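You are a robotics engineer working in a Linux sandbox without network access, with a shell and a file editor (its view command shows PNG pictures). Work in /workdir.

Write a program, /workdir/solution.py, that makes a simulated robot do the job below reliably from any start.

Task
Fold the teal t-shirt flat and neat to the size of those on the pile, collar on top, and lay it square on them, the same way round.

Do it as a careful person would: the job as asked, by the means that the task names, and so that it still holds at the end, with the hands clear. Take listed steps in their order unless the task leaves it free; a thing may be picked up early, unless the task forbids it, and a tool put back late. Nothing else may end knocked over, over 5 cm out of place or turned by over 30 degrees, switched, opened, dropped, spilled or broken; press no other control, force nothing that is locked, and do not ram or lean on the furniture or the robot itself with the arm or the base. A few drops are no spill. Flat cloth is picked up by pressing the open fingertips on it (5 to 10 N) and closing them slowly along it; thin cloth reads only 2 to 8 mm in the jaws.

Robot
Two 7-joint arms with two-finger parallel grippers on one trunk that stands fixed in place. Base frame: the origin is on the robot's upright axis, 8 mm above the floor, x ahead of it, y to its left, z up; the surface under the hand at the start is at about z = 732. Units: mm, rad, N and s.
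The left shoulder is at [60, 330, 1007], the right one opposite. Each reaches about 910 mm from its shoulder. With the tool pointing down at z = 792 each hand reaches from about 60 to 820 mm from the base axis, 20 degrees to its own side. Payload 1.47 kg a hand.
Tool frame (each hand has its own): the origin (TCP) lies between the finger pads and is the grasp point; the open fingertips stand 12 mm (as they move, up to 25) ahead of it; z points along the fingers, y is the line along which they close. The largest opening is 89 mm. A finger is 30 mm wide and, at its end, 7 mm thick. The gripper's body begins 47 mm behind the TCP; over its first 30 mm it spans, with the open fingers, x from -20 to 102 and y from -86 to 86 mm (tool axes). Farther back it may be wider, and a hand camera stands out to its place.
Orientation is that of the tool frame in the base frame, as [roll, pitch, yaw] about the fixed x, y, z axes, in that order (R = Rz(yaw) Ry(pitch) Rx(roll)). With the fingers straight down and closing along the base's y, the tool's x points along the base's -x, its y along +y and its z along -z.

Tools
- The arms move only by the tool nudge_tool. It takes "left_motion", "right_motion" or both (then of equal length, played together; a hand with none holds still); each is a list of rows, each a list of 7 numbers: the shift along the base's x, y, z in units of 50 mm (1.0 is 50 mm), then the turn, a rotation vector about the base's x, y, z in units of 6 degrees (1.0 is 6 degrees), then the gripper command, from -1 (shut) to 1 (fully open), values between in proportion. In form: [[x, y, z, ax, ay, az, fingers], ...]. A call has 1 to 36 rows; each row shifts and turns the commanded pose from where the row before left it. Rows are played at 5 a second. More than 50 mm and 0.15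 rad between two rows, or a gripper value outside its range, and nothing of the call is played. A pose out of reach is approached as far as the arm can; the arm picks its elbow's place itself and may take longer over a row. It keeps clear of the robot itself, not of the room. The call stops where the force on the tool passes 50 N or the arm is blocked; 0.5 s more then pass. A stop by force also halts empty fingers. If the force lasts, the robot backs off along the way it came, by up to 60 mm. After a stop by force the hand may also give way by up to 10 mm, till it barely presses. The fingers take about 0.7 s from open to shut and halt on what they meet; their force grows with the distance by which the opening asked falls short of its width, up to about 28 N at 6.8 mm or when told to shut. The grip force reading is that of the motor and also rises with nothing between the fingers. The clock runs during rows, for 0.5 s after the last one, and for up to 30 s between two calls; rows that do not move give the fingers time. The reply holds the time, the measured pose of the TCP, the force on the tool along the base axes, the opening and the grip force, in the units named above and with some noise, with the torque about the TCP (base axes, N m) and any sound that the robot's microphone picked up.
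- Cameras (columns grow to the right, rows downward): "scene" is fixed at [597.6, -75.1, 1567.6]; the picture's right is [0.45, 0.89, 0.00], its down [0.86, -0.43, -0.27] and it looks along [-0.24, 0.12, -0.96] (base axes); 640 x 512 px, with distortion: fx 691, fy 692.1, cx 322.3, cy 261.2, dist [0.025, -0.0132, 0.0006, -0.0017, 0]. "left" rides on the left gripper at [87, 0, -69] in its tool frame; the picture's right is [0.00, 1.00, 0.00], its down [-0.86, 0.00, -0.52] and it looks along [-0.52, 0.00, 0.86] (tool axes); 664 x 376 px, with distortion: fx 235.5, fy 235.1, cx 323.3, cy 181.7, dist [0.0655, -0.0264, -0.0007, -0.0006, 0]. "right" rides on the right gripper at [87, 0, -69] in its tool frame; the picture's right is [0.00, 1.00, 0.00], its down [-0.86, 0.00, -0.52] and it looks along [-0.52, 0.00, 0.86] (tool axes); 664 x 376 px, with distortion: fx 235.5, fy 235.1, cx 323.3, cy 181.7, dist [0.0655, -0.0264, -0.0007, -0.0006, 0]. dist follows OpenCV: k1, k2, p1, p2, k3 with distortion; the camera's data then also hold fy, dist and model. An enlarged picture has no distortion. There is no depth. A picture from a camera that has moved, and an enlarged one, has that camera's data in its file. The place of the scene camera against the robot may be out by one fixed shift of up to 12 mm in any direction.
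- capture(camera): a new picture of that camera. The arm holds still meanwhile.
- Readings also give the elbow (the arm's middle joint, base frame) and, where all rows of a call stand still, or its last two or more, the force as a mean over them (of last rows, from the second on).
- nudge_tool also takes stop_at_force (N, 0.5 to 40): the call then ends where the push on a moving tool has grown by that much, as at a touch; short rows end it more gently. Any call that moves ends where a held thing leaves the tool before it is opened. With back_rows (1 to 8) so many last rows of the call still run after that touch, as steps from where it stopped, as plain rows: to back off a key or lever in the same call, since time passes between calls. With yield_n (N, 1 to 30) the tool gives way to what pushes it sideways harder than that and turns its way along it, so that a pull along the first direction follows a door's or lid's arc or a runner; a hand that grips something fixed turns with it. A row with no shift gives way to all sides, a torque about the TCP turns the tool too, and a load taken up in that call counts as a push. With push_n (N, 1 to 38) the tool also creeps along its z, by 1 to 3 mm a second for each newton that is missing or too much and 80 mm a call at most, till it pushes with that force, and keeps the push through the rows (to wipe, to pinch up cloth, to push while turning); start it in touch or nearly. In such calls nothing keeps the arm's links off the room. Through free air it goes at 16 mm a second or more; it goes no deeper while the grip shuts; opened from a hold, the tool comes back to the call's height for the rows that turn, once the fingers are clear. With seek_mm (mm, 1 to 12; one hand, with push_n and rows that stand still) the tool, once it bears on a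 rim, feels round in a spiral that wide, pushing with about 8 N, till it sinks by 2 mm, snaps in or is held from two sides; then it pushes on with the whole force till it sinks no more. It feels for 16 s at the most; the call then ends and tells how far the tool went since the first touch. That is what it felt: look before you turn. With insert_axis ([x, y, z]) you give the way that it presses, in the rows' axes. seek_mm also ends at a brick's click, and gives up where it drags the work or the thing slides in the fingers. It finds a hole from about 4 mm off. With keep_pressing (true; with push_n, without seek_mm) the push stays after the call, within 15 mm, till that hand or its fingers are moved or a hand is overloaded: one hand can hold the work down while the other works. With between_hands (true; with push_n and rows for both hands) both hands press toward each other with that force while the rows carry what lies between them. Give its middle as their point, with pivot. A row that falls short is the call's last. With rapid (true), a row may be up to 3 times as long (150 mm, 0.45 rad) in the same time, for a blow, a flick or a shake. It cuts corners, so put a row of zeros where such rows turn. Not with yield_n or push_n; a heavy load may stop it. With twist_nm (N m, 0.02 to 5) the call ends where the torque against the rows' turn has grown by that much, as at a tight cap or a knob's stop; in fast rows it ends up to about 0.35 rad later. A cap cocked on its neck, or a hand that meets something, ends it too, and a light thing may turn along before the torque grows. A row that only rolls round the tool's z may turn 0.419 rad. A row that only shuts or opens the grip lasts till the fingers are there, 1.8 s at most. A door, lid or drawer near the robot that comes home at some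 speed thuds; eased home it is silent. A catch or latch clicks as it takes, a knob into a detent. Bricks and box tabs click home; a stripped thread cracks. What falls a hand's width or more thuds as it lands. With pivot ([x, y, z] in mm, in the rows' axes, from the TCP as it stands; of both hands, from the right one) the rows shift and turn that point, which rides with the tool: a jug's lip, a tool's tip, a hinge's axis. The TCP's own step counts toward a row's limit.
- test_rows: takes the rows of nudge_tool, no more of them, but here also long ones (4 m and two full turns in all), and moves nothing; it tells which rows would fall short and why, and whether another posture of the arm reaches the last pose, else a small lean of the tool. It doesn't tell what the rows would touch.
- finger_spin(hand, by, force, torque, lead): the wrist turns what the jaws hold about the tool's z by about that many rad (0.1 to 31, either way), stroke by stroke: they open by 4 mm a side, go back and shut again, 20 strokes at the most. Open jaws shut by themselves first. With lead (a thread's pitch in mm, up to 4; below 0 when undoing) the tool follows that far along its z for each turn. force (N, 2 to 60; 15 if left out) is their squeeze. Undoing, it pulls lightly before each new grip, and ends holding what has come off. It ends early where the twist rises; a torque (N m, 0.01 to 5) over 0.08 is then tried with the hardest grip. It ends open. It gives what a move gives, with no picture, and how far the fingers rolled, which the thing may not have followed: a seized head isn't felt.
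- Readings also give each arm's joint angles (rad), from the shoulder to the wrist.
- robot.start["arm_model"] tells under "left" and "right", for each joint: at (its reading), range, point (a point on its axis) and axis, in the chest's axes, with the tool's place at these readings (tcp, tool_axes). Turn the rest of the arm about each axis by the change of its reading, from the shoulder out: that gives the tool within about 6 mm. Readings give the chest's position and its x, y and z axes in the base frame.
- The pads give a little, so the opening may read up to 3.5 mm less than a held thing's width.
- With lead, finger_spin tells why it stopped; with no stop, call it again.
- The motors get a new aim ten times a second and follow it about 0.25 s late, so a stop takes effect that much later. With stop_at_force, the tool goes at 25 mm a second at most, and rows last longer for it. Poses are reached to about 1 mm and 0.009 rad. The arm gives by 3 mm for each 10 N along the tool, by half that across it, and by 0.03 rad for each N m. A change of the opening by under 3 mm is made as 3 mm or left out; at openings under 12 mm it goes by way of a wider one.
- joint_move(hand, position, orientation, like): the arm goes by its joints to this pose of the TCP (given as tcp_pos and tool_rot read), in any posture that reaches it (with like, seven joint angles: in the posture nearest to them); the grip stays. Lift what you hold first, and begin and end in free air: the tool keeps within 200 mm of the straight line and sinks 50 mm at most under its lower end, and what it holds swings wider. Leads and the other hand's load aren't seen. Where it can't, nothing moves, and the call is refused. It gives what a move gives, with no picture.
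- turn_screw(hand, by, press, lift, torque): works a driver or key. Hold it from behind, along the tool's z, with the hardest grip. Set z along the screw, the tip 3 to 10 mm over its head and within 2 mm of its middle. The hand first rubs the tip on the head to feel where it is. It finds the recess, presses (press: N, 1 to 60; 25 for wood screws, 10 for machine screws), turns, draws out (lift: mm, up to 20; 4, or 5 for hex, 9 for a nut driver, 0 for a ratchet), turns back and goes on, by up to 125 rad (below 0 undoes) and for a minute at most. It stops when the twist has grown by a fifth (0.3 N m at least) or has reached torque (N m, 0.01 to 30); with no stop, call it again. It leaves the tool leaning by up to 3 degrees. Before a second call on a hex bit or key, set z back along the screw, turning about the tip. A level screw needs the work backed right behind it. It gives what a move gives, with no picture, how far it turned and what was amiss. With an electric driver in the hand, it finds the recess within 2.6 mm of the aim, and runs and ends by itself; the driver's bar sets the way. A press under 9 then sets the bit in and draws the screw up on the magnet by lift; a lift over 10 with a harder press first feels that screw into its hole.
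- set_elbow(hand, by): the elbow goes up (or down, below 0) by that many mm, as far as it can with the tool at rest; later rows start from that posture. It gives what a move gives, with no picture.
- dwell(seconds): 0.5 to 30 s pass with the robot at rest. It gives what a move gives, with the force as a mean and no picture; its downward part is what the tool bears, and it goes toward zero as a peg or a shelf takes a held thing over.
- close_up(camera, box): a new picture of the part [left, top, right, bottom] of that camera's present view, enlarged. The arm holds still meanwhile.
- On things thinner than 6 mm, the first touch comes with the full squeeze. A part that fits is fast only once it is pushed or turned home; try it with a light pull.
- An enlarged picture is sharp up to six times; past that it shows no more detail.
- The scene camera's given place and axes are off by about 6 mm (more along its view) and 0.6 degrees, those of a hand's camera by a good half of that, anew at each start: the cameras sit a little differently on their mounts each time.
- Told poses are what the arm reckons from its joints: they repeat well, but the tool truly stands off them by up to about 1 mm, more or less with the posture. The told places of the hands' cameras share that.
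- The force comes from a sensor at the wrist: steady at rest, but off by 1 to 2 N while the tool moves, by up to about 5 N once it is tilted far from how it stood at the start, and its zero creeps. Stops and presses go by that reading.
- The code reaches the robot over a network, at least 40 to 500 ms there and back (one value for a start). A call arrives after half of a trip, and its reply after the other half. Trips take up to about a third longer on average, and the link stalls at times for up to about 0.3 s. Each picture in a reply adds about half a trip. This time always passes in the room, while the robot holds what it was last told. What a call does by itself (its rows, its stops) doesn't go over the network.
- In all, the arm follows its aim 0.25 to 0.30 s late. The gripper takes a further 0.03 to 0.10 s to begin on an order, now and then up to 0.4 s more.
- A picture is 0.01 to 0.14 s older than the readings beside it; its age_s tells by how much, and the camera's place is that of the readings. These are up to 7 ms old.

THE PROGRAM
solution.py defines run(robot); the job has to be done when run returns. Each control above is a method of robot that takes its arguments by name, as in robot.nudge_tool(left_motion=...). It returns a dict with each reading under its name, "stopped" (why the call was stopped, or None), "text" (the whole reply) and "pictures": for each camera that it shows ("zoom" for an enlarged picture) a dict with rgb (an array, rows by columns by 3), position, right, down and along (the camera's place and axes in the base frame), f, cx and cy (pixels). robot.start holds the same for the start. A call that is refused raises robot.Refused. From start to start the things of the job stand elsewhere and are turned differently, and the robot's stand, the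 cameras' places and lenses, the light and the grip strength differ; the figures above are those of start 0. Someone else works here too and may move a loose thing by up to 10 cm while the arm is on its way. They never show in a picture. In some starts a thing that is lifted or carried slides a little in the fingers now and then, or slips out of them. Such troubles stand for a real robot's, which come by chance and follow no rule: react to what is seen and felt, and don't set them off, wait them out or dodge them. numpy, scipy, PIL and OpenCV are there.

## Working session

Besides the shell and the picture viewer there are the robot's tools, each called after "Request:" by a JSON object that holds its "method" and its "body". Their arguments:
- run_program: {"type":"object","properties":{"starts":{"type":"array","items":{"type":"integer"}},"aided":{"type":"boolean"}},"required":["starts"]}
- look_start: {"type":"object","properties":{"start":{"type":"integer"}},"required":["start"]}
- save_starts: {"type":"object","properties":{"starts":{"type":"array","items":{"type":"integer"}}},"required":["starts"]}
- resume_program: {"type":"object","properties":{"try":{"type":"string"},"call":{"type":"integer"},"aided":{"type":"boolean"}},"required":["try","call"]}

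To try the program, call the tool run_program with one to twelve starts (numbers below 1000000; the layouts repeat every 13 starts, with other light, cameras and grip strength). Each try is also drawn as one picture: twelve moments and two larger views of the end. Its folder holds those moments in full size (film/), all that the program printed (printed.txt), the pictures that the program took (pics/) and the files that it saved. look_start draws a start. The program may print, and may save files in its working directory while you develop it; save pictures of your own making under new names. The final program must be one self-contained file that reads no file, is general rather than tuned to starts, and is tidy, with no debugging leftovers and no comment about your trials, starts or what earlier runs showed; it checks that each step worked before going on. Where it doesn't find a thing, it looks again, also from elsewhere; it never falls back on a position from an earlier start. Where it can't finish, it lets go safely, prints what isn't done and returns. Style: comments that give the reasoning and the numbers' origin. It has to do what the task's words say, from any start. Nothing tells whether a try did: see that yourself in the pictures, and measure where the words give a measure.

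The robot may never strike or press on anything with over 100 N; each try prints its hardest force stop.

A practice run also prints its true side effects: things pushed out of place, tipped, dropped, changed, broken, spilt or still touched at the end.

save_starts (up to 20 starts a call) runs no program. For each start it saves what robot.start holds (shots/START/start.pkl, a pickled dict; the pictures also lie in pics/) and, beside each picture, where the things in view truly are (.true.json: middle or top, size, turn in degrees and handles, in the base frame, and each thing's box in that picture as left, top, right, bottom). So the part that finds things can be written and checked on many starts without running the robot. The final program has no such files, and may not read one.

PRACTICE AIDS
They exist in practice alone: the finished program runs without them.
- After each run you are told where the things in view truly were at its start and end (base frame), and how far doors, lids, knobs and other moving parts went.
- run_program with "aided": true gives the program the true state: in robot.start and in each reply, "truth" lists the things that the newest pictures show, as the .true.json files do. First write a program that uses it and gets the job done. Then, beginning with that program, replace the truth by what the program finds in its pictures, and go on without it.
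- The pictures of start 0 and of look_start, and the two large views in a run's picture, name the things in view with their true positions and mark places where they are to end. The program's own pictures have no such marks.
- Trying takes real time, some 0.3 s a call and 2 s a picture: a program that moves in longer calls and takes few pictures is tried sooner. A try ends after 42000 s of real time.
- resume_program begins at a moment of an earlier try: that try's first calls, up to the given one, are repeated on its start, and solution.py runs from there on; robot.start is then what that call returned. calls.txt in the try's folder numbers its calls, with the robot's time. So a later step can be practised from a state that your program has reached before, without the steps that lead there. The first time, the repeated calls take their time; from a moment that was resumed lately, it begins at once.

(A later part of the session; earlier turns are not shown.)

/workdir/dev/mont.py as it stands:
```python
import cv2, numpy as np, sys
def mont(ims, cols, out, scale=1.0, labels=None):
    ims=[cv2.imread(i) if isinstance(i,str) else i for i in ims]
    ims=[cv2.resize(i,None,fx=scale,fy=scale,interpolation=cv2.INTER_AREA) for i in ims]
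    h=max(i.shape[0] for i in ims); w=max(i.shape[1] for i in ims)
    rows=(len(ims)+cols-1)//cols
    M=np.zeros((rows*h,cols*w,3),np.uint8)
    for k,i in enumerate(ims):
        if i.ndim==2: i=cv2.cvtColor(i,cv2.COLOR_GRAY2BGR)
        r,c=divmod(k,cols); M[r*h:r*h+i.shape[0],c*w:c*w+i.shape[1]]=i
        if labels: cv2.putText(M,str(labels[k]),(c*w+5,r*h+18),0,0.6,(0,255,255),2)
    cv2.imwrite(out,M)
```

View /workdir/view/scenes.png

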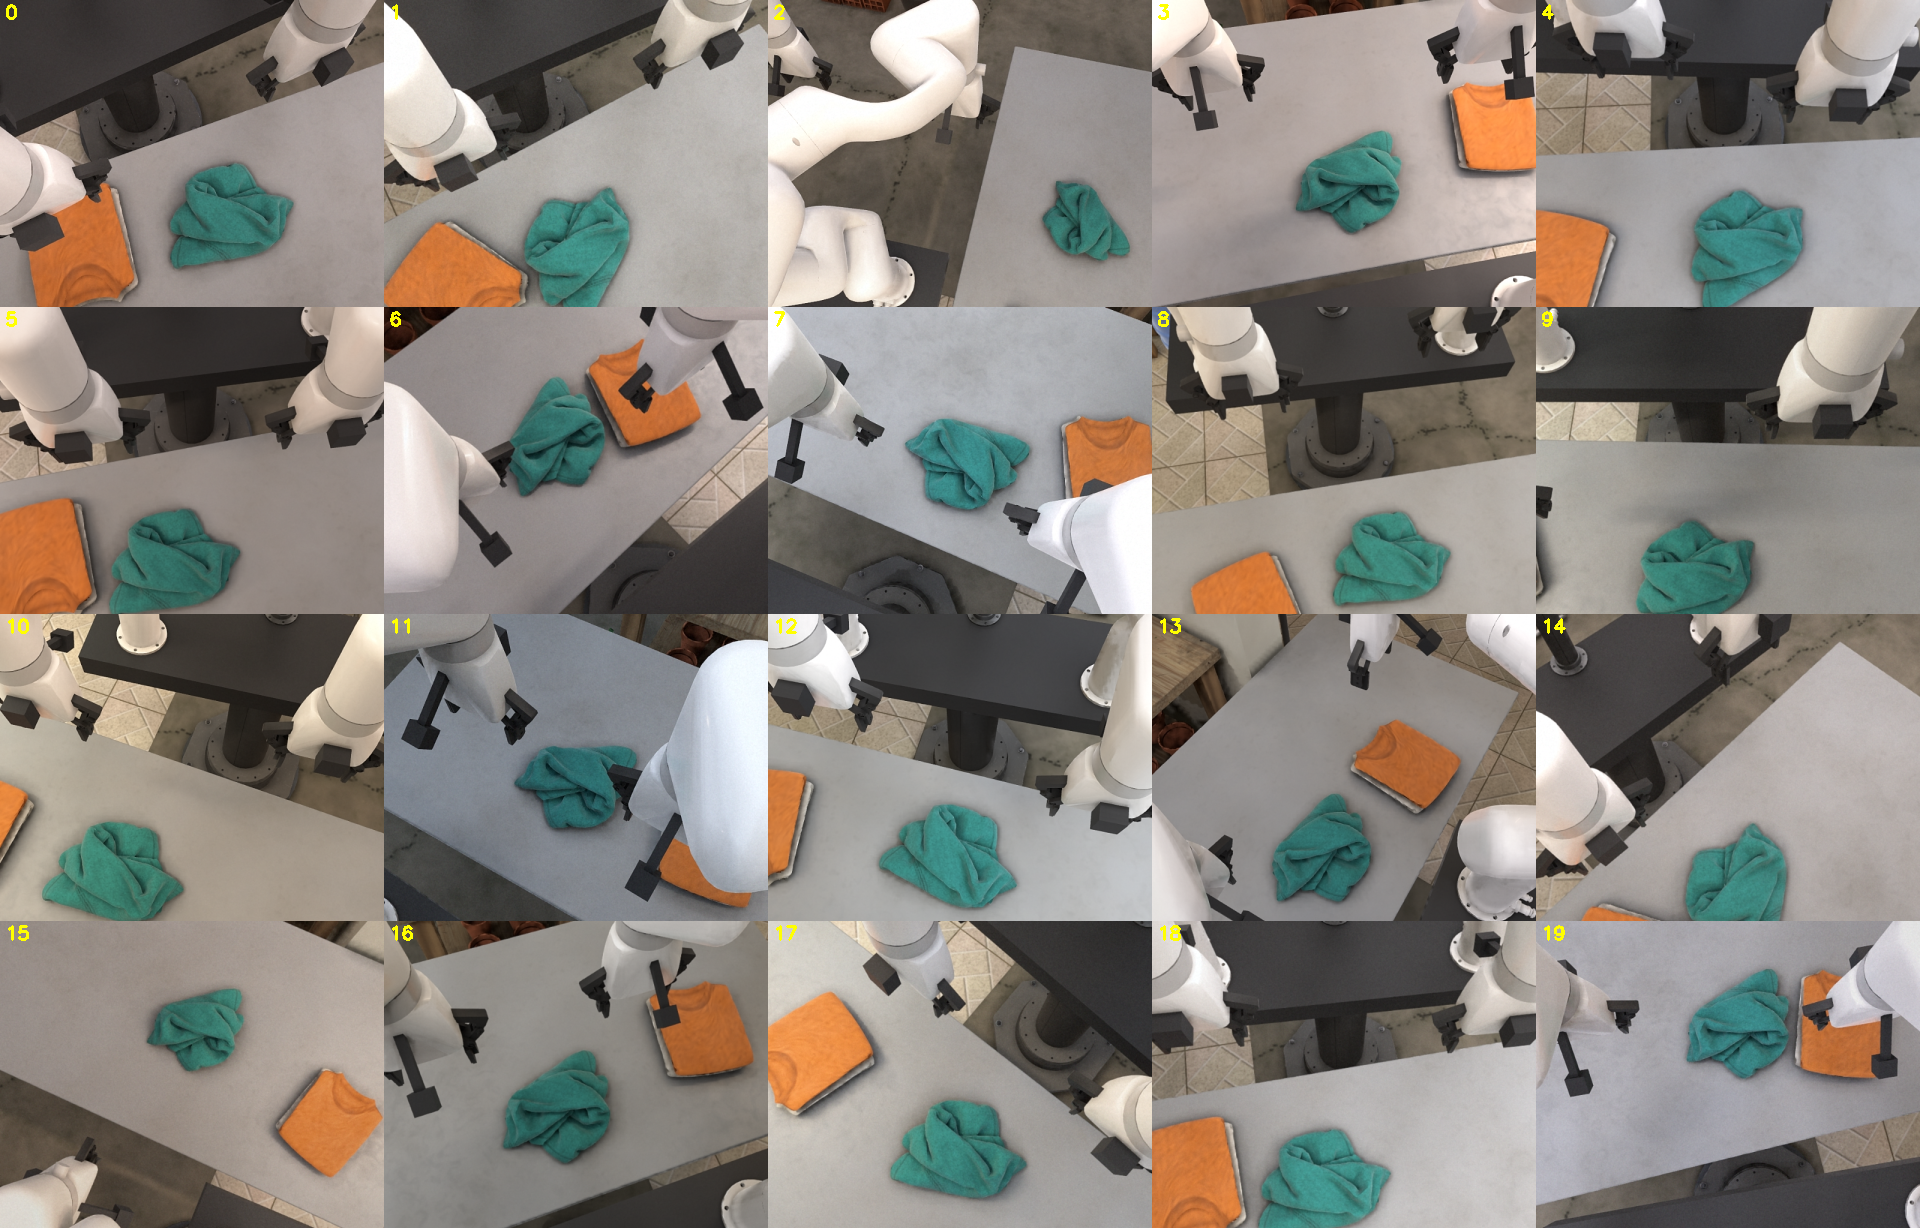

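View /workdir/view/hands.png

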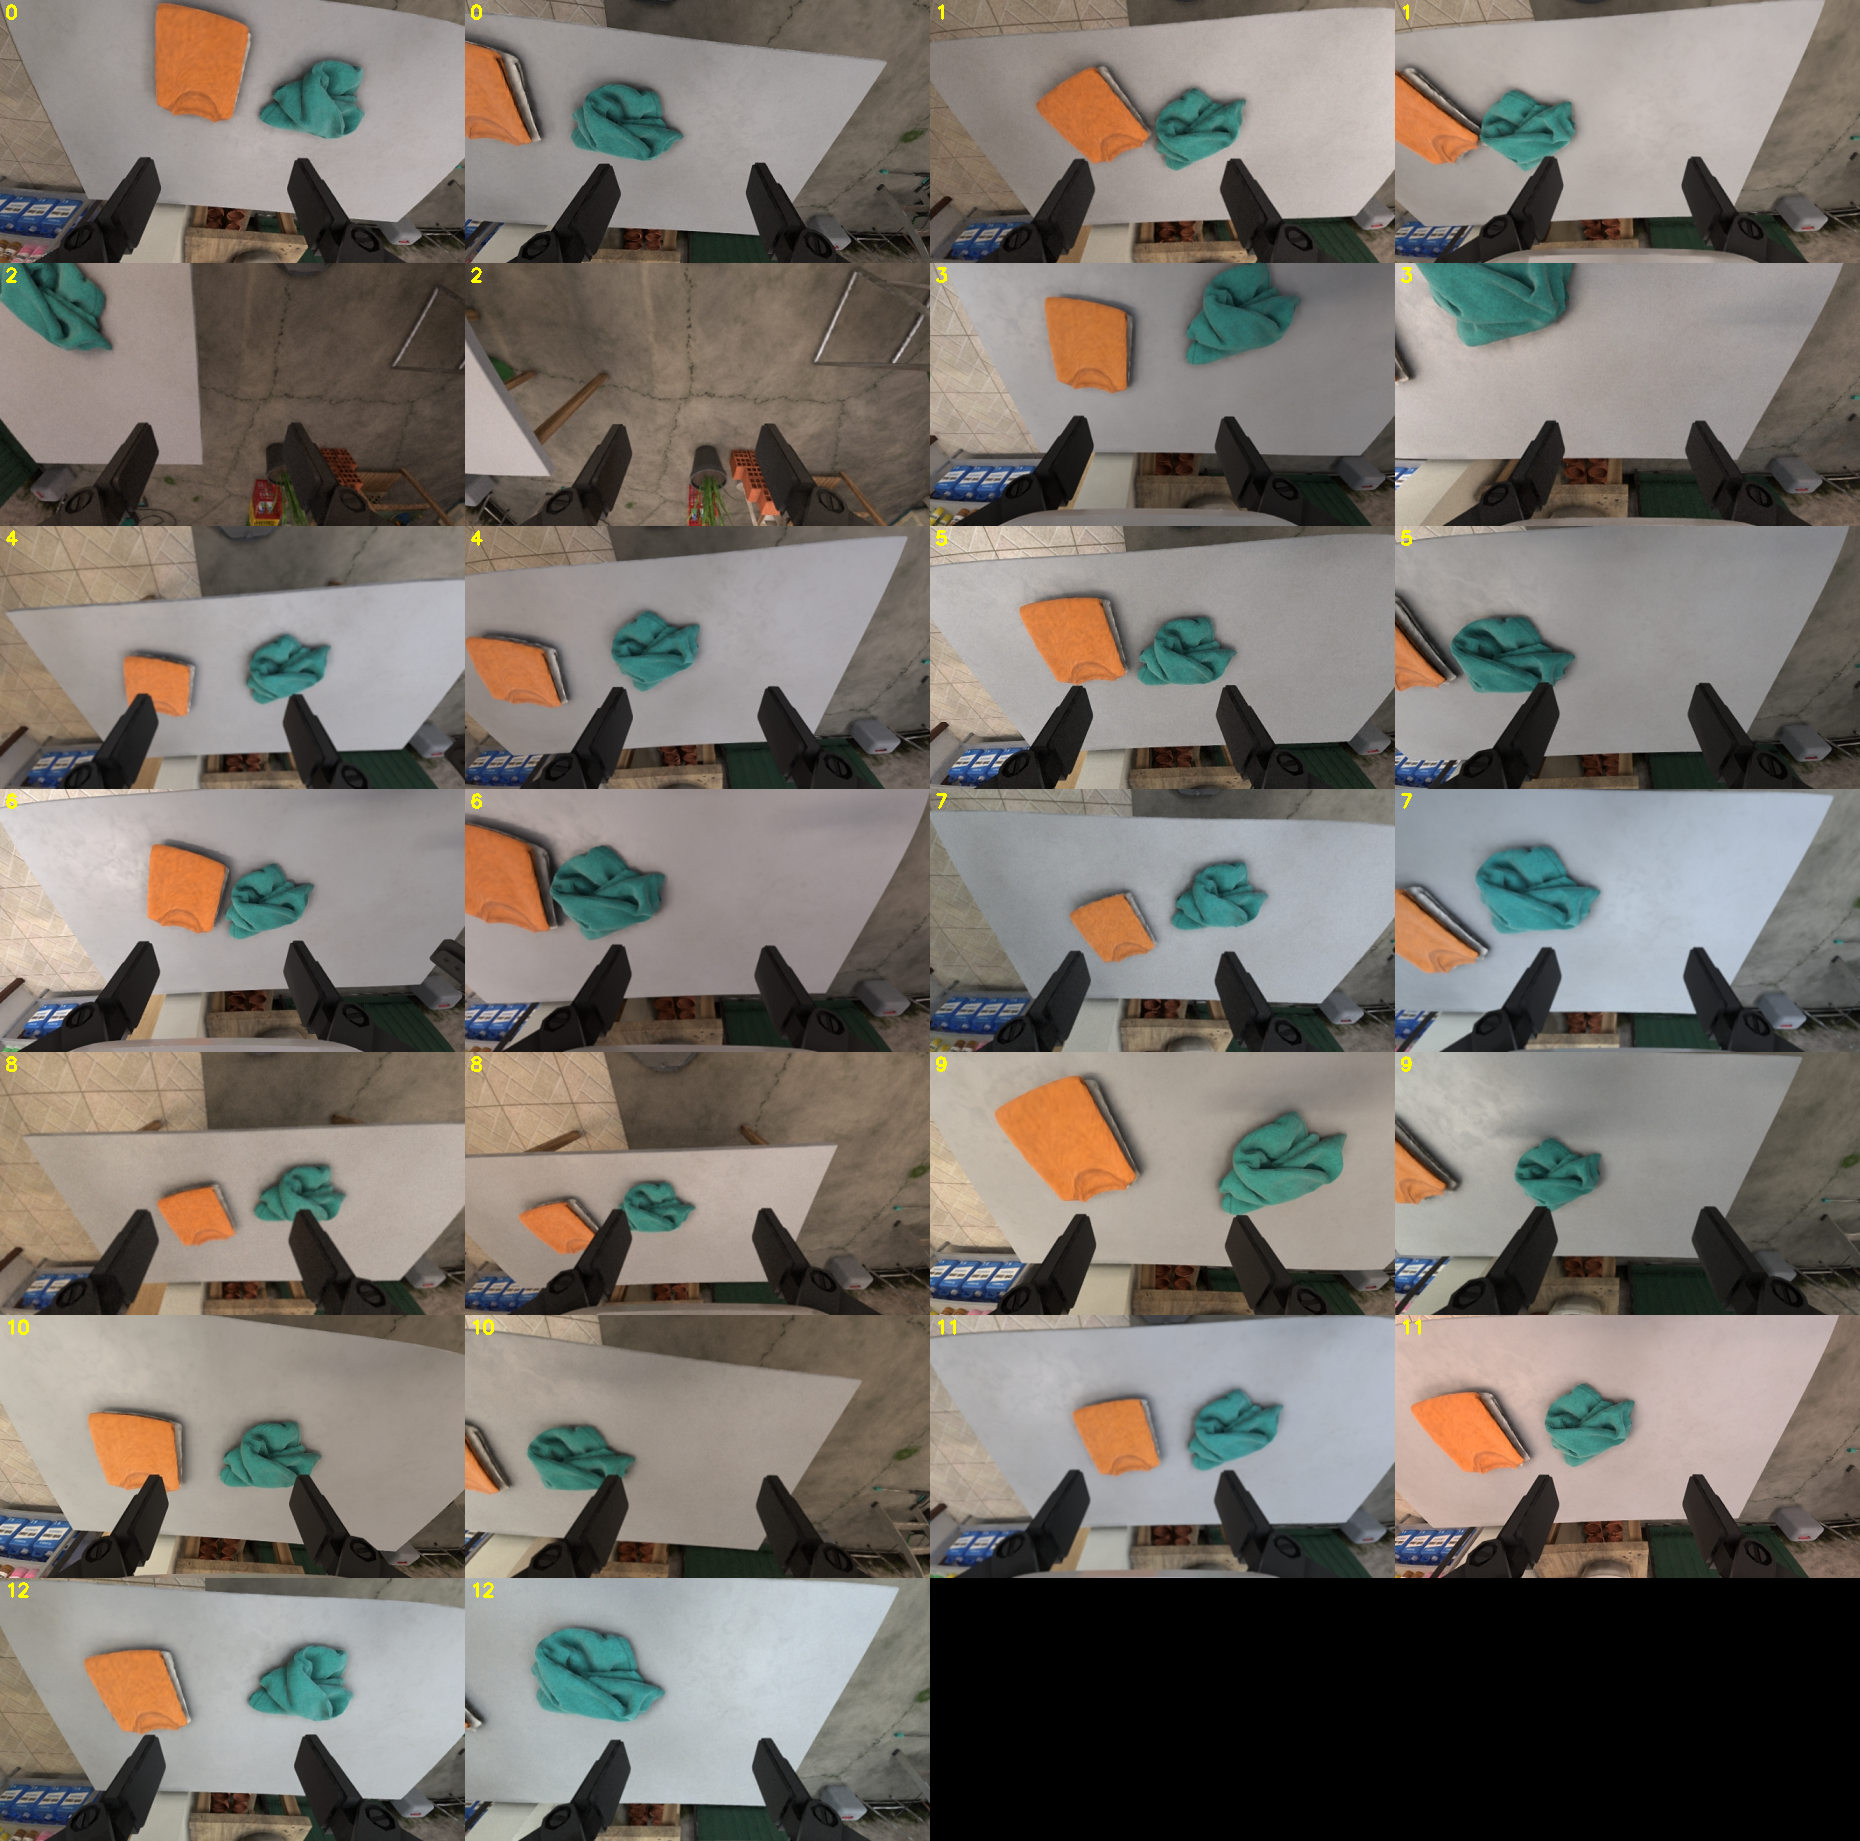

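```bash
cd /workdir; cat > dev/geo.py <<'E'
import numpy as np, cv2, json, pickle
def project(cam,P):
    P=np.asarray(P,float)-np.asarray(cam['position'])
    z=P@np.asarray(cam['along']); zz=np.maximum(z,1e-3)
    x=P@np.asarray(cam['right'])/zz; y=P@np.asarray(cam['down'])/zz
    k1,k2,p1,p2,k3=cam.get('dist',np.zeros(5)) if cam.get('dist') is not None else np.zeros(5)
    r2=x*x+y*y
    ok=(z>1)&(r2<3.0)
    g=1+k1*r2+k2*r2*r2+k3*r2**3
    xd=x*g+2*p1*x*y+p2*(r2+2*x*x); yd=y*g+p1*(r2+2*y*y)+2*p2*x*y
    u=cam['cx']+cam['f']*xd; v=cam['cy']+cam.get('fy',cam['f'])*yd
    return np.stack([np.where(ok,u,-1e4),np.where(ok,v,-1e4)],-1)
def ortho(cam,z,x0,x1,y0,y1,s):
    xs=np.arange(x1,x0,-s); ys=np.arange(y1,y0,-s)
    X,Y=np.meshgrid(xs,ys,indexing='ij')
    uv=project(cam,np.stack([X,Y,np.full_like(X,z,dtype=float)],-1)).astype(np.float32)
    return cv2.remap(np.ascontiguousarray(cam['rgb']),uv[...,0],uv[...,1],cv2.INTER_LINEAR)
def load(png):
    c=json.load(open(png[:-4]+'.json')); c['rgb']=cv2.imread(png)[...,::-1].copy()
    for k in ('position','right','down','along','dist'):
        if k in c: c[k]=np.array(c[k],float)
    return c
E
python3 -c "
import sys; sys.path.insert(0,'dev')
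from mont import *; from geo import *
ims=[]
L=[0,1,2,15,3,4,5,6,7,8,9,10,11,12,13]
for i in L:
    d=pickle.load(open(f'shots/{i}/start.pkl','rb'))
    t=json.load(open(f'shots/{i}/pics/000_scene.true.json'))['things'][0]
    z=t['neck'][2]-2
    acc=None
    for c in ('left','right','scene'):
        o=ortho(d['pictures'][c],z,-500,1100,-1300,900,5.).astype(float)
        w=(o.sum(-1,keepdims=True)>0)*1.
        acc=(o,w) if acc is None else (acc[0]+o,acc[1]+w)
    im=(acc[0]/np.maximum(acc[1],1)).astype(np.uint8)[...,::-1].copy()
    f=lambda x,y:(int((900-y)/5),int((1100-x)/5))
    for sy in (330,-330):
        cv2.circle(im,f(60,sy),3,(0,0,255),-1); cv2.circle(im,f(60,sy),int(720/5),(0,0,255),1)
    for x in range(-400,1100,200):
        for y in range(-1200,900,200): cv2.circle(im,f(x,y),1,(255,255,0),-1)
    ims.append(im)
mont(ims,4,'view/o.png',1,L)
"
```

```text
(no output)
```

View /workdir/view/o.png

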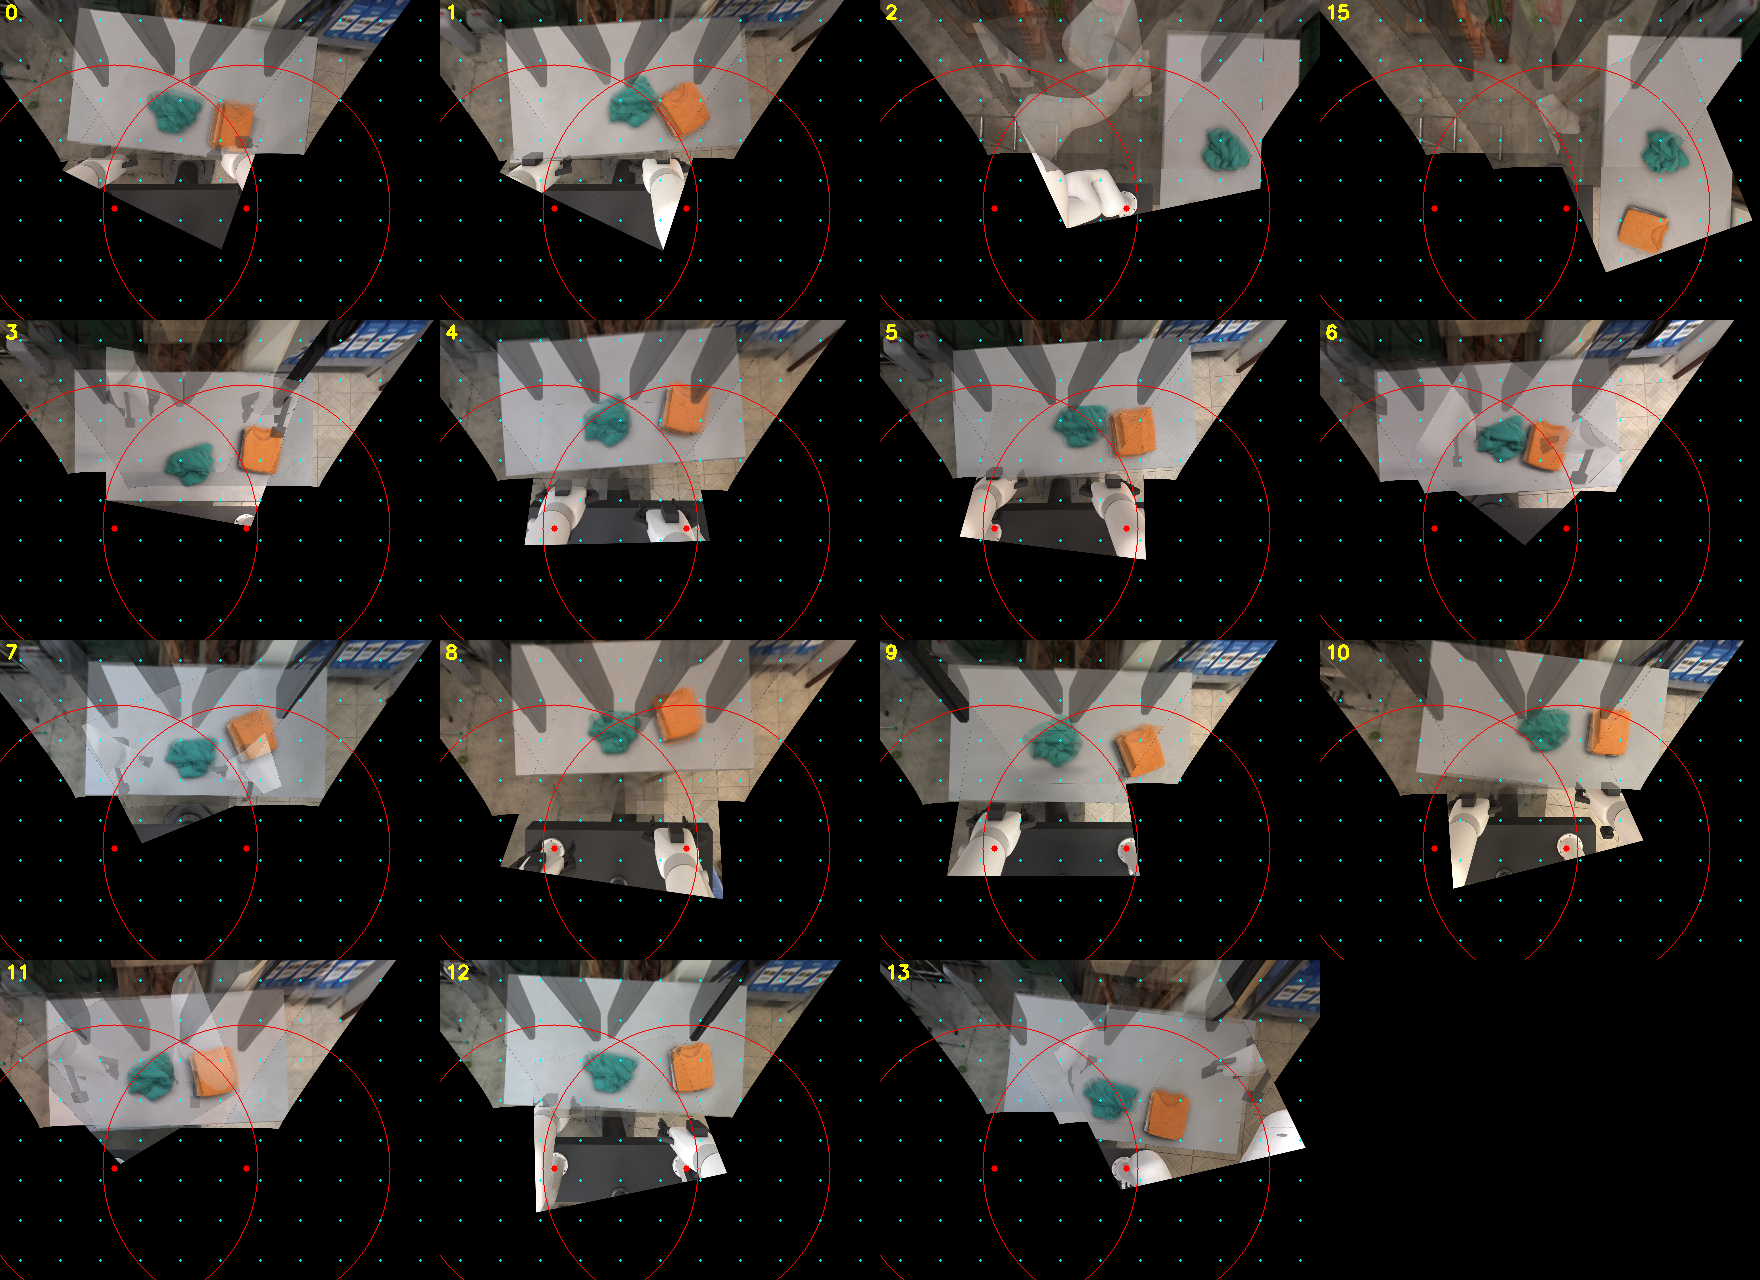

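Request:
{"method": "look_start", "body": {"start": 2}}

```text
time: 0.0
left_tcp_pos: [460.1, -49.0, 1014.7]
left_tool_rot: [-3.141, 0.0, -3.14]
left_contact_force: [0.0, 0.0, 0.0]
left_wrist_torque: [0.0, 0.0, 0.0]
left_gripper_width: 88.8
left_finger_force: 0.0
left_joint angles: [0.632, 0.257, 0.148, 1.583, -0.038, 1.306, -2.356]
left_elbow: [155.9, 250.0, 1277.0]
right_tcp_pos: [386.0, -439.8, 1096.5]
right_tool_rot: [-3.141, 0.0, -3.14]
right_contact_force: [0.0, 0.0, 0.0]
right_wrist_torque: [0.0, 0.0, 0.0]
right_gripper_width: 88.8
right_finger_force: 0.0
right_joint angles: [-1.07, -0.55, 0.539, 2.091, 0.271, 1.536, 2.532]
right_elbow: [29.1, -216.2, 1280.0]
chest position: [-0.1, -0.0, 1007.0]
chest axes: [[1.0, 0.0005, 0.0], [-0.0005, 1.0, 0.0], [0.0, 0.0, 1.0]]
pictures: runs/002_start2/pics/000_scene.png, runs/002_start2/pics/000_right.png, runs/002_start2/pics/000_left.png
```

```bash
cd /workdir; cat > dev/base.py <<'E'
import time, numpy as np, cv2
from scipy.spatial.transform import Rotation as Rot
HANDS=('left','right')
def down(yaw=0.0):
    return Rot.from_euler('z',yaw).as_matrix()@np.diag([-1.,1.,-1.])
class Bot:
    def __init__(s,robot):
        s.r=robot; s.last=robot.start; s.grip={h:(1.0 if s.last[h+'_gripper_width']>20 else -1.0) for h in HANDS}; s.t0=time.time()
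    def pos(s,h): return np.array(s.last[h+'_tcp_pos'],float)
    def rot(s,h): return Rot.from_euler('xyz',s.last[h+'_tool_rot']).as_matrix()
    def log(s,tag):
        l=s.last
        print(f"[{time.time()-s.t0:6.1f} sim {l['time']:6.1f}] {tag}", '| '.join(f"{h[0]} {l[h+'_tcp_pos']} F{l[h+'_contact_force']} w{l[h+'_gripper_width']} g{l[h+'_finger_force']} " for h in HANDS), l['stopped'] or '')
    def nudge(s,tag='',**kw):
        s.last=s.r.nudge_tool(**kw); s.log(tag); return s.last
    def rows(s,h,p=None,R=None,g=None,n=None,step=40.):
        d=np.zeros(3) if p is None else np.asarray(p,float)-s.pos(h)
        w=np.zeros(3) if R is None else Rot.from_matrix(R@s.rot(h).T).as_rotvec()
        need=max(1,int(np.ceil(max(np.linalg.norm(d)/step,np.linalg.norm(w)/0.14))))
        if n is None: return need
        if g is not None: s.grip[h]=g
        return [list(d/n/50)+list(np.degrees(w)/n/6)+[s.grip[h]]]*n
    def move(s,goals,step=40.,tag='move',**kw):
        n=min(36,max(s.rows(h,*g,step=step) for h,g in goals.items()))
        return s.nudge(tag,**{h+'_motion':s.rows(h,*(tuple(g)+(None,)*(3-len(g))),n=n) for h,g in goals.items()},**kw)
    def cap(s,c):
        r=s.r.capture(camera=c); 
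        print(f"[{time.time()-s.t0:6.1f}] cap",c,[ {k:v for k,v in t.items() if k!='box'} for t in r.get('truth',[]) if 'teal' in t['name']] if isinstance(r.get('truth'),list) else r.get('truth'))
        return r['pictures'][c]
E
cat dev/base.py > solution.py; cat >> solution.py <<'E'
def run(robot):
    b=Bot(robot)
    print(robot.start.get('truth'))
    r=b.move({'left':([597,125,830],down(0),0.3),'right':([400,-400,1100],down(0))})
    print(r['text']); print(r.keys(), r['pictures'].keys())
    b.cap('left')
    r=b.move({'left':([597,125,730],down(0))},step=10,stop_at_force=5)
    print(r['text'])
    r=b.nudge('close',left_motion=[[0,0,0,0,0,0,g] for g in np.linspace(0.3,-1,8)]+[[0]*6+[-1]],push_n=7); b.grip['left']=-1
    print(r['text'])
    b.cap('left')
    b.move({'left':([560,100,1350],down(0))})
    b.cap('scene'); b.cap('left')
    R=Rot.from_euler('x',90,degrees=True).as_matrix()@down(-np.pi/2)
    b.move({'right':([500,-300,1100],Rot.from_euler('x',60,degrees=True).as_matrix()@down(0))})
    b.cap('right')
E
```

```text
(no output)
```

Request:
{"method": "run_program", "body": {"starts": [0], "aided": true}}

```text
start 0: the program ran to its end; ended at 23 s after 10 calls; force stops 0; side effects: child tee is still touched; picture: runs/003_start0/film.png
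truly, at the start (base frame, mm): teal t-shirt middle [540.0, 31.0, 758.0], its own corners (two of the hem, then the upper outer ends) [[553.0, 16.0, 734.0], [552.0, 83.0, 734.0], [550.0, 125.0, 738.0], [562.0, -66.0, 733.0]], the middle of its top edge [597.0, 131.0, 734.0], 24% lying open; folded orange t-shirt middle [463.0, -245.0, 764.0], turned -102.0 degrees; folded white t-shirt middle [472.0, -248.0, 742.0], turned -104.0 degrees
truly, at the end (base frame, mm): teal t-shirt middle [558.0, 99.0, 1010.0], its own corners (two of the hem, then the upper outer ends) [[571.0, 102.0, 798.0], [527.0, 101.0, 819.0], [497.0, 112.0, 1014.0], [633.0, 124.0, 960.0]], the middle of its top edge [569.0, 110.0, 1170.0], 9% lying open; folded orange t-shirt middle [463.0, -245.0, 764.0], turned -102.0 degrees; folded white t-shirt middle [472.0, -248.0, 742.0], turned -104.0 degrees
003, 3.14]
left_contact_force: [0.0, -1.1, 6.8]
left_mean force: [0.1, -1.36, 7.06]
left_wrist_torque: [-0.09, 0.03, 0.0]
left_gripper_width: 8.1
left_finger_force: 8.5
left_joint angles: [0.792, 0.695, -0.487, 1.773, 0.452, 0.78, -3.068]
left_elbow: [234.0, 189.0, 1203.1]
right_tcp_pos: [399.8, -399.8, 1099.9]
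right_tool_rot: [3.14, 0.0, 3.14]
right_contact_force: [-0.4, 0.0, 0.1]
right_mean force: [-0.23, 0.01, 0.12]
right_wrist_torque: [0.0, -0.04, 0.01]
right_gripper_width: 88.7
right_finger_force: 0.1
right_joint angles: [1.227, -0.915, -0.834, 2.025, -0.644, 1.784, -2.662]
right_elbow: [26.0, -541.9, 1214.0]
left joints allow a turn about the tool's z of: [0.873, -6.283]
chest position: [-0.2, 0.1, 1007.0]
chest axes: [[1.0, 0.0, 0.0001], [0.0, 1.0, 0.0], [-0.0001, 0.0, 1.0]]
[ 117.8] cap left [{'name': 'teal t-shirt', 'centre': [547.0, 39.0, 753.0], 'corners': [[448.0, 9.0, 756.0], [593.0, -96.0, 738.0], [627.0, 128.0, 739.0], [457.0, 116.0, 738.0]], 'top_z': 798.0, 'own_corners': [[555.0, 19.0, 734.0], [549.0, 87.0, 734.0], [545.0, 131.0, 739.0], [564.0, -65.0, 733.0]], 'lies_open': 0.24, 'neck': [600.0, 127.0, 735.0]}]
[ 149.7 sim   18.9] move l [567.5, 108.9, 1198.0] F[0.2, 0.1, -0.7] w4.0 g27.8 | r [399.9, -399.8, 1099.8] F[-0.1, 0.0, 0.2] w88.7 g0.1  
[ 152.6] cap scene [{'name': 'teal t-shirt', 'centre': [559.0, 98.0, 1010.0], 'corners': [[466.0, 97.0, 1022.0], [537.0, 35.0, 842.0], [643.0, 88.0, 953.0], [616.0, 141.0, 997.0]], 'top_z': 1205.0, 'own_corners': [[575.0, 100.0, 799.0], [532.0, 99.0, 819.0], [499.0, 111.0, 1014.0], [633.0, 123.0, 960.0]], 'lies_open': 0.09, 'neck': [569.0, 110.0, 1170.0]}]
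[ 156.3] cap left [{'name': 'teal t-shirt', 'centre': [557.0, 98.0, 1010.0], 'corners': [[464.0, 97.0, 1024.0], [532.0, 36.0, 842.0], [643.0, 88.0, 953.0], [617.0, 141.0, 997.0]], 'top_z': 1205.0, 'own_corners': [[569.0, 101.0, 798.0], [525.0, 100.0, 819.0], [496.0, 112.0, 1014.0], [634.0, 124.0, 960.0]], 'lies_open': 0.1, 'neck': [569.0, 110.0, 1170.0]}]
[ 175.5 sim   22.1] move l [567.8, 109.1, 1197.8] F[0.3, 0.1, -0.5] w4.0 g27.7 | r [499.5, -299.0, 1100.0] F[-0.9, 1.0, -0.3] w88.7 g0.1  
[ 178.7] cap right [{'name': 'teal t-shirt', 'centre': [557.0, 99.0, 1010.0], 'corners': [[465.0, 97.0, 1023.0], [534.0, 37.0, 842.0], [643.0, 89.0, 952.0], [615.0, 141.0, 997.0]], 'top_z': 1205.0, 'own_corners': [[572.0, 102.0, 798.0], [527.0, 101.0, 819.0], [497.0, 112.0, 1014.0], [633.0, 125.0, 960.0]], 'lies_open': 0.09, 'neck': [570.0, 110.0, 1170.0]}]
```

```bash
cd /workdir; ls -R runs/003_start0 | head -60; cat runs/003_start0/calls.txt | cut -c1-200; grep -v -E "^(right_|chest|left_joint|left_elbow|left_wrist)" runs/003_start0/printed.txt | cut -c1-330
```

```text
runs/003_start0:
calls.txt
film
film.png
pics
printed.txt
solution.py

runs/003_start0/film:
00_0s.png
01_0s.png
02_7s.png
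03_7s.png
04_7s.png
05_15s.png
06_15s.png
07_19s.png
08_19s.png
09_19s.png
10_23s.png
11_23s.png

runs/003_start0/pics:
000_left.json
000_left.png
000_right.json
000_right.png
000_scene.json
000_scene.png
002_left.json
002_left.png
007_left.json
007_left.png
009_scene.json
009_scene.png
010_left.json
010_left.png
012_right.json
012_right.png
1 2.2 s nudge_tool
2 2.5 s capture
3 6.7 s nudge_tool
4 14.9 s nudge_tool
5 15.2 s capture
6 18.9 s nudge_tool
7 19.1 s capture
8 19.6 s capture
9 22.1 s nudge_tool
10 22.4 s capture
[{'name': 'teal t-shirt', 'centre': [540.0, 31.0, 758.0], 'corners': [[447.0, -7.0, 764.0], [581.0, -98.0, 740.0], [624.0, 109.0, 740.0], [461.0, 117.0, 738.0]], 'top_z': 805.0, 'own_corners': [[553.0, 16.0, 734.0], [552.0, 83.0, 734.0], [550.0, 125.0, 738.0], [562.0, -66.0, 733.0]], 'lies_open': 0.24, 'neck': [597.0, 131.0, 734
[   1.4 sim    2.2] move l [597.3, 125.0, 829.9] F[0.1, 0.0, 0.4] w58.0 g0.1 | r [400.0, -399.3, 1099.9] F[0.1, 0.4, 0.2] w88.7 g0.1  
time: 2.2
left_tcp_pos: [597.3, 125.0, 829.9]
left_tool_rot: [3.14, -0.002, 3.142]
left_contact_force: [0.1, 0.0, 0.4]
left_gripper_width: 58.0
left_finger_force: 0.1
left joints allow a turn about the tool's z of: [0.175, -6.283]
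right joints allow a turn about the tool's z of: [6.283, -1.047]
dict_keys(['stopped', 'text', 'time', 'left_tcp_pos', 'left_tool_rot', 'left_contact_force', 'left_wrist_torque', 'left_gripper_width', 'left_finger_force', 'left_joint angles', 'left_elbow', 'right_tcp_pos', 'right_tool_rot', 'right_contact_force', 'right_wrist_torque', 'right_gripper_width', 'right_finger_force', 'right_joint 
[   2.0] cap left [{'name': 'teal t-shirt', 'centre': [540.0, 31.0, 758.0], 'corners': [[447.0, -7.0, 764.0], [581.0, -98.0, 740.0], [624.0, 109.0, 740.0], [461.0, 117.0, 738.0]], 'top_z': 805.0, 'own_corners': [[553.0, 16.0, 734.0], [552.0, 83.0, 734.0], [550.0, 125.0, 738.0], [562.0, -66.0, 733.0]], 'lies_open': 0.24, 'neck': 
[  26.7 sim    6.7] move l [597.6, 124.7, 760.0] F[-0.2, 0.4, 2.1] w58.0 g0.8 | r [399.9, -399.7, 1099.9] F[-0.2, 0.0, 0.2] w88.7 g0.0  stopped in row 8 (left hand): the force on the tool changed by as much as was asked; the commanded pose now lies on the row's line, as far along as the tool got
time: 6.7
left_tcp_pos: [597.6, 124.7, 760.0]
left_tool_rot: [-3.138, 0.0, 3.141]
left_contact_force: [-0.2, 0.4, 2.1]
left_gripper_width: 58.0
left_finger_force: 0.8
left joints allow a turn about the tool's z of: [0.873, -6.283]
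stopped in row 8 (left hand): the force on the tool changed by as much as was asked; the commanded pose now lies on the row's line, as far along as the tool got
[ 114.0 sim   14.9] close l [598.1, 123.1, 762.9] F[0.0, -1.1, 6.8] w8.1 g8.5 | r [399.8, -399.8, 1099.9] F[-0.4, 0.0, 0.1] w88.7 g0.1  
time: 14.9
left_tcp_pos: [598.1, 123.1, 762.9]
left_tool_rot: [-3.133, 0.003, 3.14]
left_contact_force: [0.0, -1.1, 6.8]
left_mean force: [0.1, -1.36, 7.06]
left_gripper_width: 8.1
left_finger_force: 8.5
left joints allow a turn about the tool's z of: [0.873, -6.283]
[ 117.8] cap left [{'name': 'teal t-shirt', 'centre': [547.0, 39.0, 753.0], 'corners': [[448.0, 9.0, 756.0], [593.0, -96.0, 738.0], [627.0, 128.0, 739.0], [457.0, 116.0, 738.0]], 'top_z': 798.0, 'own_corners': [[555.0, 19.0, 734.0], [549.0, 87.0, 734.0], [545.0, 131.0, 739.0], [564.0, -65.0, 733.0]], 'lies_open': 0.24, 'neck': [
[ 149.7 sim   18.9] move l [567.5, 108.9, 1198.0] F[0.2, 0.1, -0.7] w4.0 g27.8 | r [399.9, -399.8, 1099.8] F[-0.1, 0.0, 0.2] w88.7 g0.1  
[ 152.6] cap scene [{'name': 'teal t-shirt', 'centre': [559.0, 98.0, 1010.0], 'corners': [[466.0, 97.0, 1022.0], [537.0, 35.0, 842.0], [643.0, 88.0, 953.0], [616.0, 141.0, 997.0]], 'top_z': 1205.0, 'own_corners': [[575.0, 100.0, 799.0], [532.0, 99.0, 819.0], [499.0, 111.0, 1014.0], [633.0, 123.0, 960.0]], 'lies_open': 0.09, 'nec
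[ 156.3] cap left [{'name': 'teal t-shirt', 'centre': [557.0, 98.0, 1010.0], 'corners': [[464.0, 97.0, 1024.0], [532.0, 36.0, 842.0], [643.0, 88.0, 953.0], [617.0, 141.0, 997.0]], 'top_z': 1205.0, 'own_corners': [[569.0, 101.0, 798.0], [525.0, 100.0, 819.0], [496.0, 112.0, 1014.0], [634.0, 124.0, 960.0]], 'lies_open': 0.1, 'neck
[ 175.5 sim   22.1] move l [567.8, 109.1, 1197.8] F[0.3, 0.1, -0.5] w4.0 g27.7 | r [499.5, -299.0, 1100.0] F[-0.9, 1.0, -0.3] w88.7 g0.1  
[ 178.7] cap right [{'name': 'teal t-shirt', 'centre': [557.0, 99.0, 1010.0], 'corners': [[465.0, 97.0, 1023.0], [534.0, 37.0, 842.0], [643.0, 89.0, 952.0], [615.0, 141.0, 997.0]], 'top_z': 1205.0, 'own_corners': [[572.0, 102.0, 798.0], [527.0, 101.0, 819.0], [497.0, 112.0, 1014.0], [633.0, 125.0, 960.0]], 'lies_open': 0.09, 'ne
```

View /workdir/runs/003_start0/film.png

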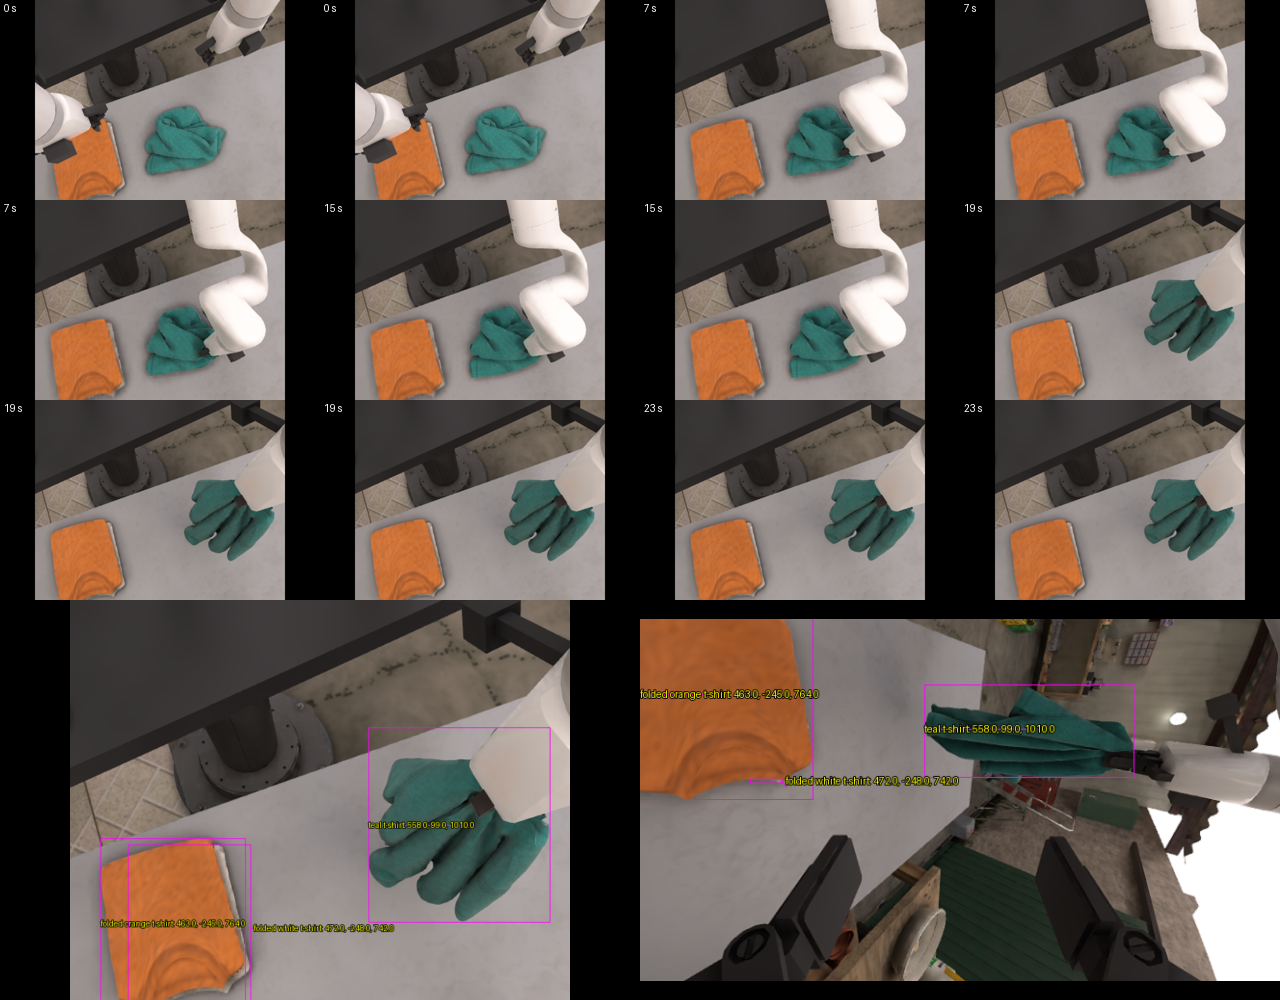

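```bash
cd /workdir; cat dev/base.py > solution.py; cat >> solution.py <<'E'
def run(robot):
    b=Bot(robot)
    print('wall',time.time())
    Ry=lambda a:Rot.from_euler('y',a,degrees=True).as_matrix()
    Rx=lambda a:Rot.from_euler('x',a,degrees=True).as_matrix()
    r=robot.test_rows(left_motion=[[0,0,0,0,0,15,1],[0,0,0,0,0,15,1],[12,0,0,0,0,0,1]],right_motion=[[0,0,0,0,0,-15,1],[0,0,0,0,0,-15,1],[0,0,0,0,0,0,1]])
    print({k:v for k,v in r.items()})
    r=robot.test_rows(left_motion=[[0,-2,0,0,0,0,1],[0,-5,0,0,0,0,1],[0,5,0,0,0,0,1]])
    print({k:v for k,v in r.items()})
    r=robot.test_rows(left_motion=[[0,1,0,0,0,0,1]])
    print({k:v for k,v in r.items()})
    b.last=robot.joint_move(hand='left',position=[560,330,1000],orientation=[np.pi,0,0],like=[0,0,0,1.5,0,1.5,0]); b.log('jm'); print(b.last['left_joint angles'])
    b.last=robot.joint_move(hand='right',position=[560,-330,1100],orientation=[np.pi,-0.4,0],like=[0,0,0,1.5,0,1.5,0]); b.log('jm'); print(b.last['right_joint angles'])
    b.cap('right')
    r=robot.close_up(camera='right',box=[200,50,460,250]); print({k:(v if k!='rgb' else v.shape) for k,v in r['pictures']['zoom'].items()})
    r=robot.close_up(camera='right',box=[0,0,664,376]); print({k:(v if k!='rgb' else v.shape) for k,v in r['pictures']['zoom'].items()})
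    D=down(np.pi)
    for name,R,w in [('v',D,0),('v',D,20),('v',D,40),('v',D,60),('v',D,89),('y15',Ry(-15)@D,20),('y30',Ry(-30)@D,20),('y45',Ry(-45)@D,20),('x20',Rx(20)@D,40),('x40',Rx(40)@D,40),('x40',Rx(40)@D,0)]:
        b.move({'left':([680,330,800],R,w/44.5-1)})
        b.move({'left':([680,330,720],R)},step=3,stop_at_force=6,tag=name)
        b.nudge('   rest',left_motion=[[0]*6+[b.grip['left']]]*2)
        b.nudge('   +1',left_motion=[[0,0,-1/50,0,0,0,b.grip['left']]]+[[0]*6+[b.grip['left']]]*2)
        b.move({'left':([680,330,800],R)})
    print('wall',time.time())
E
```

```text
(no output)
```

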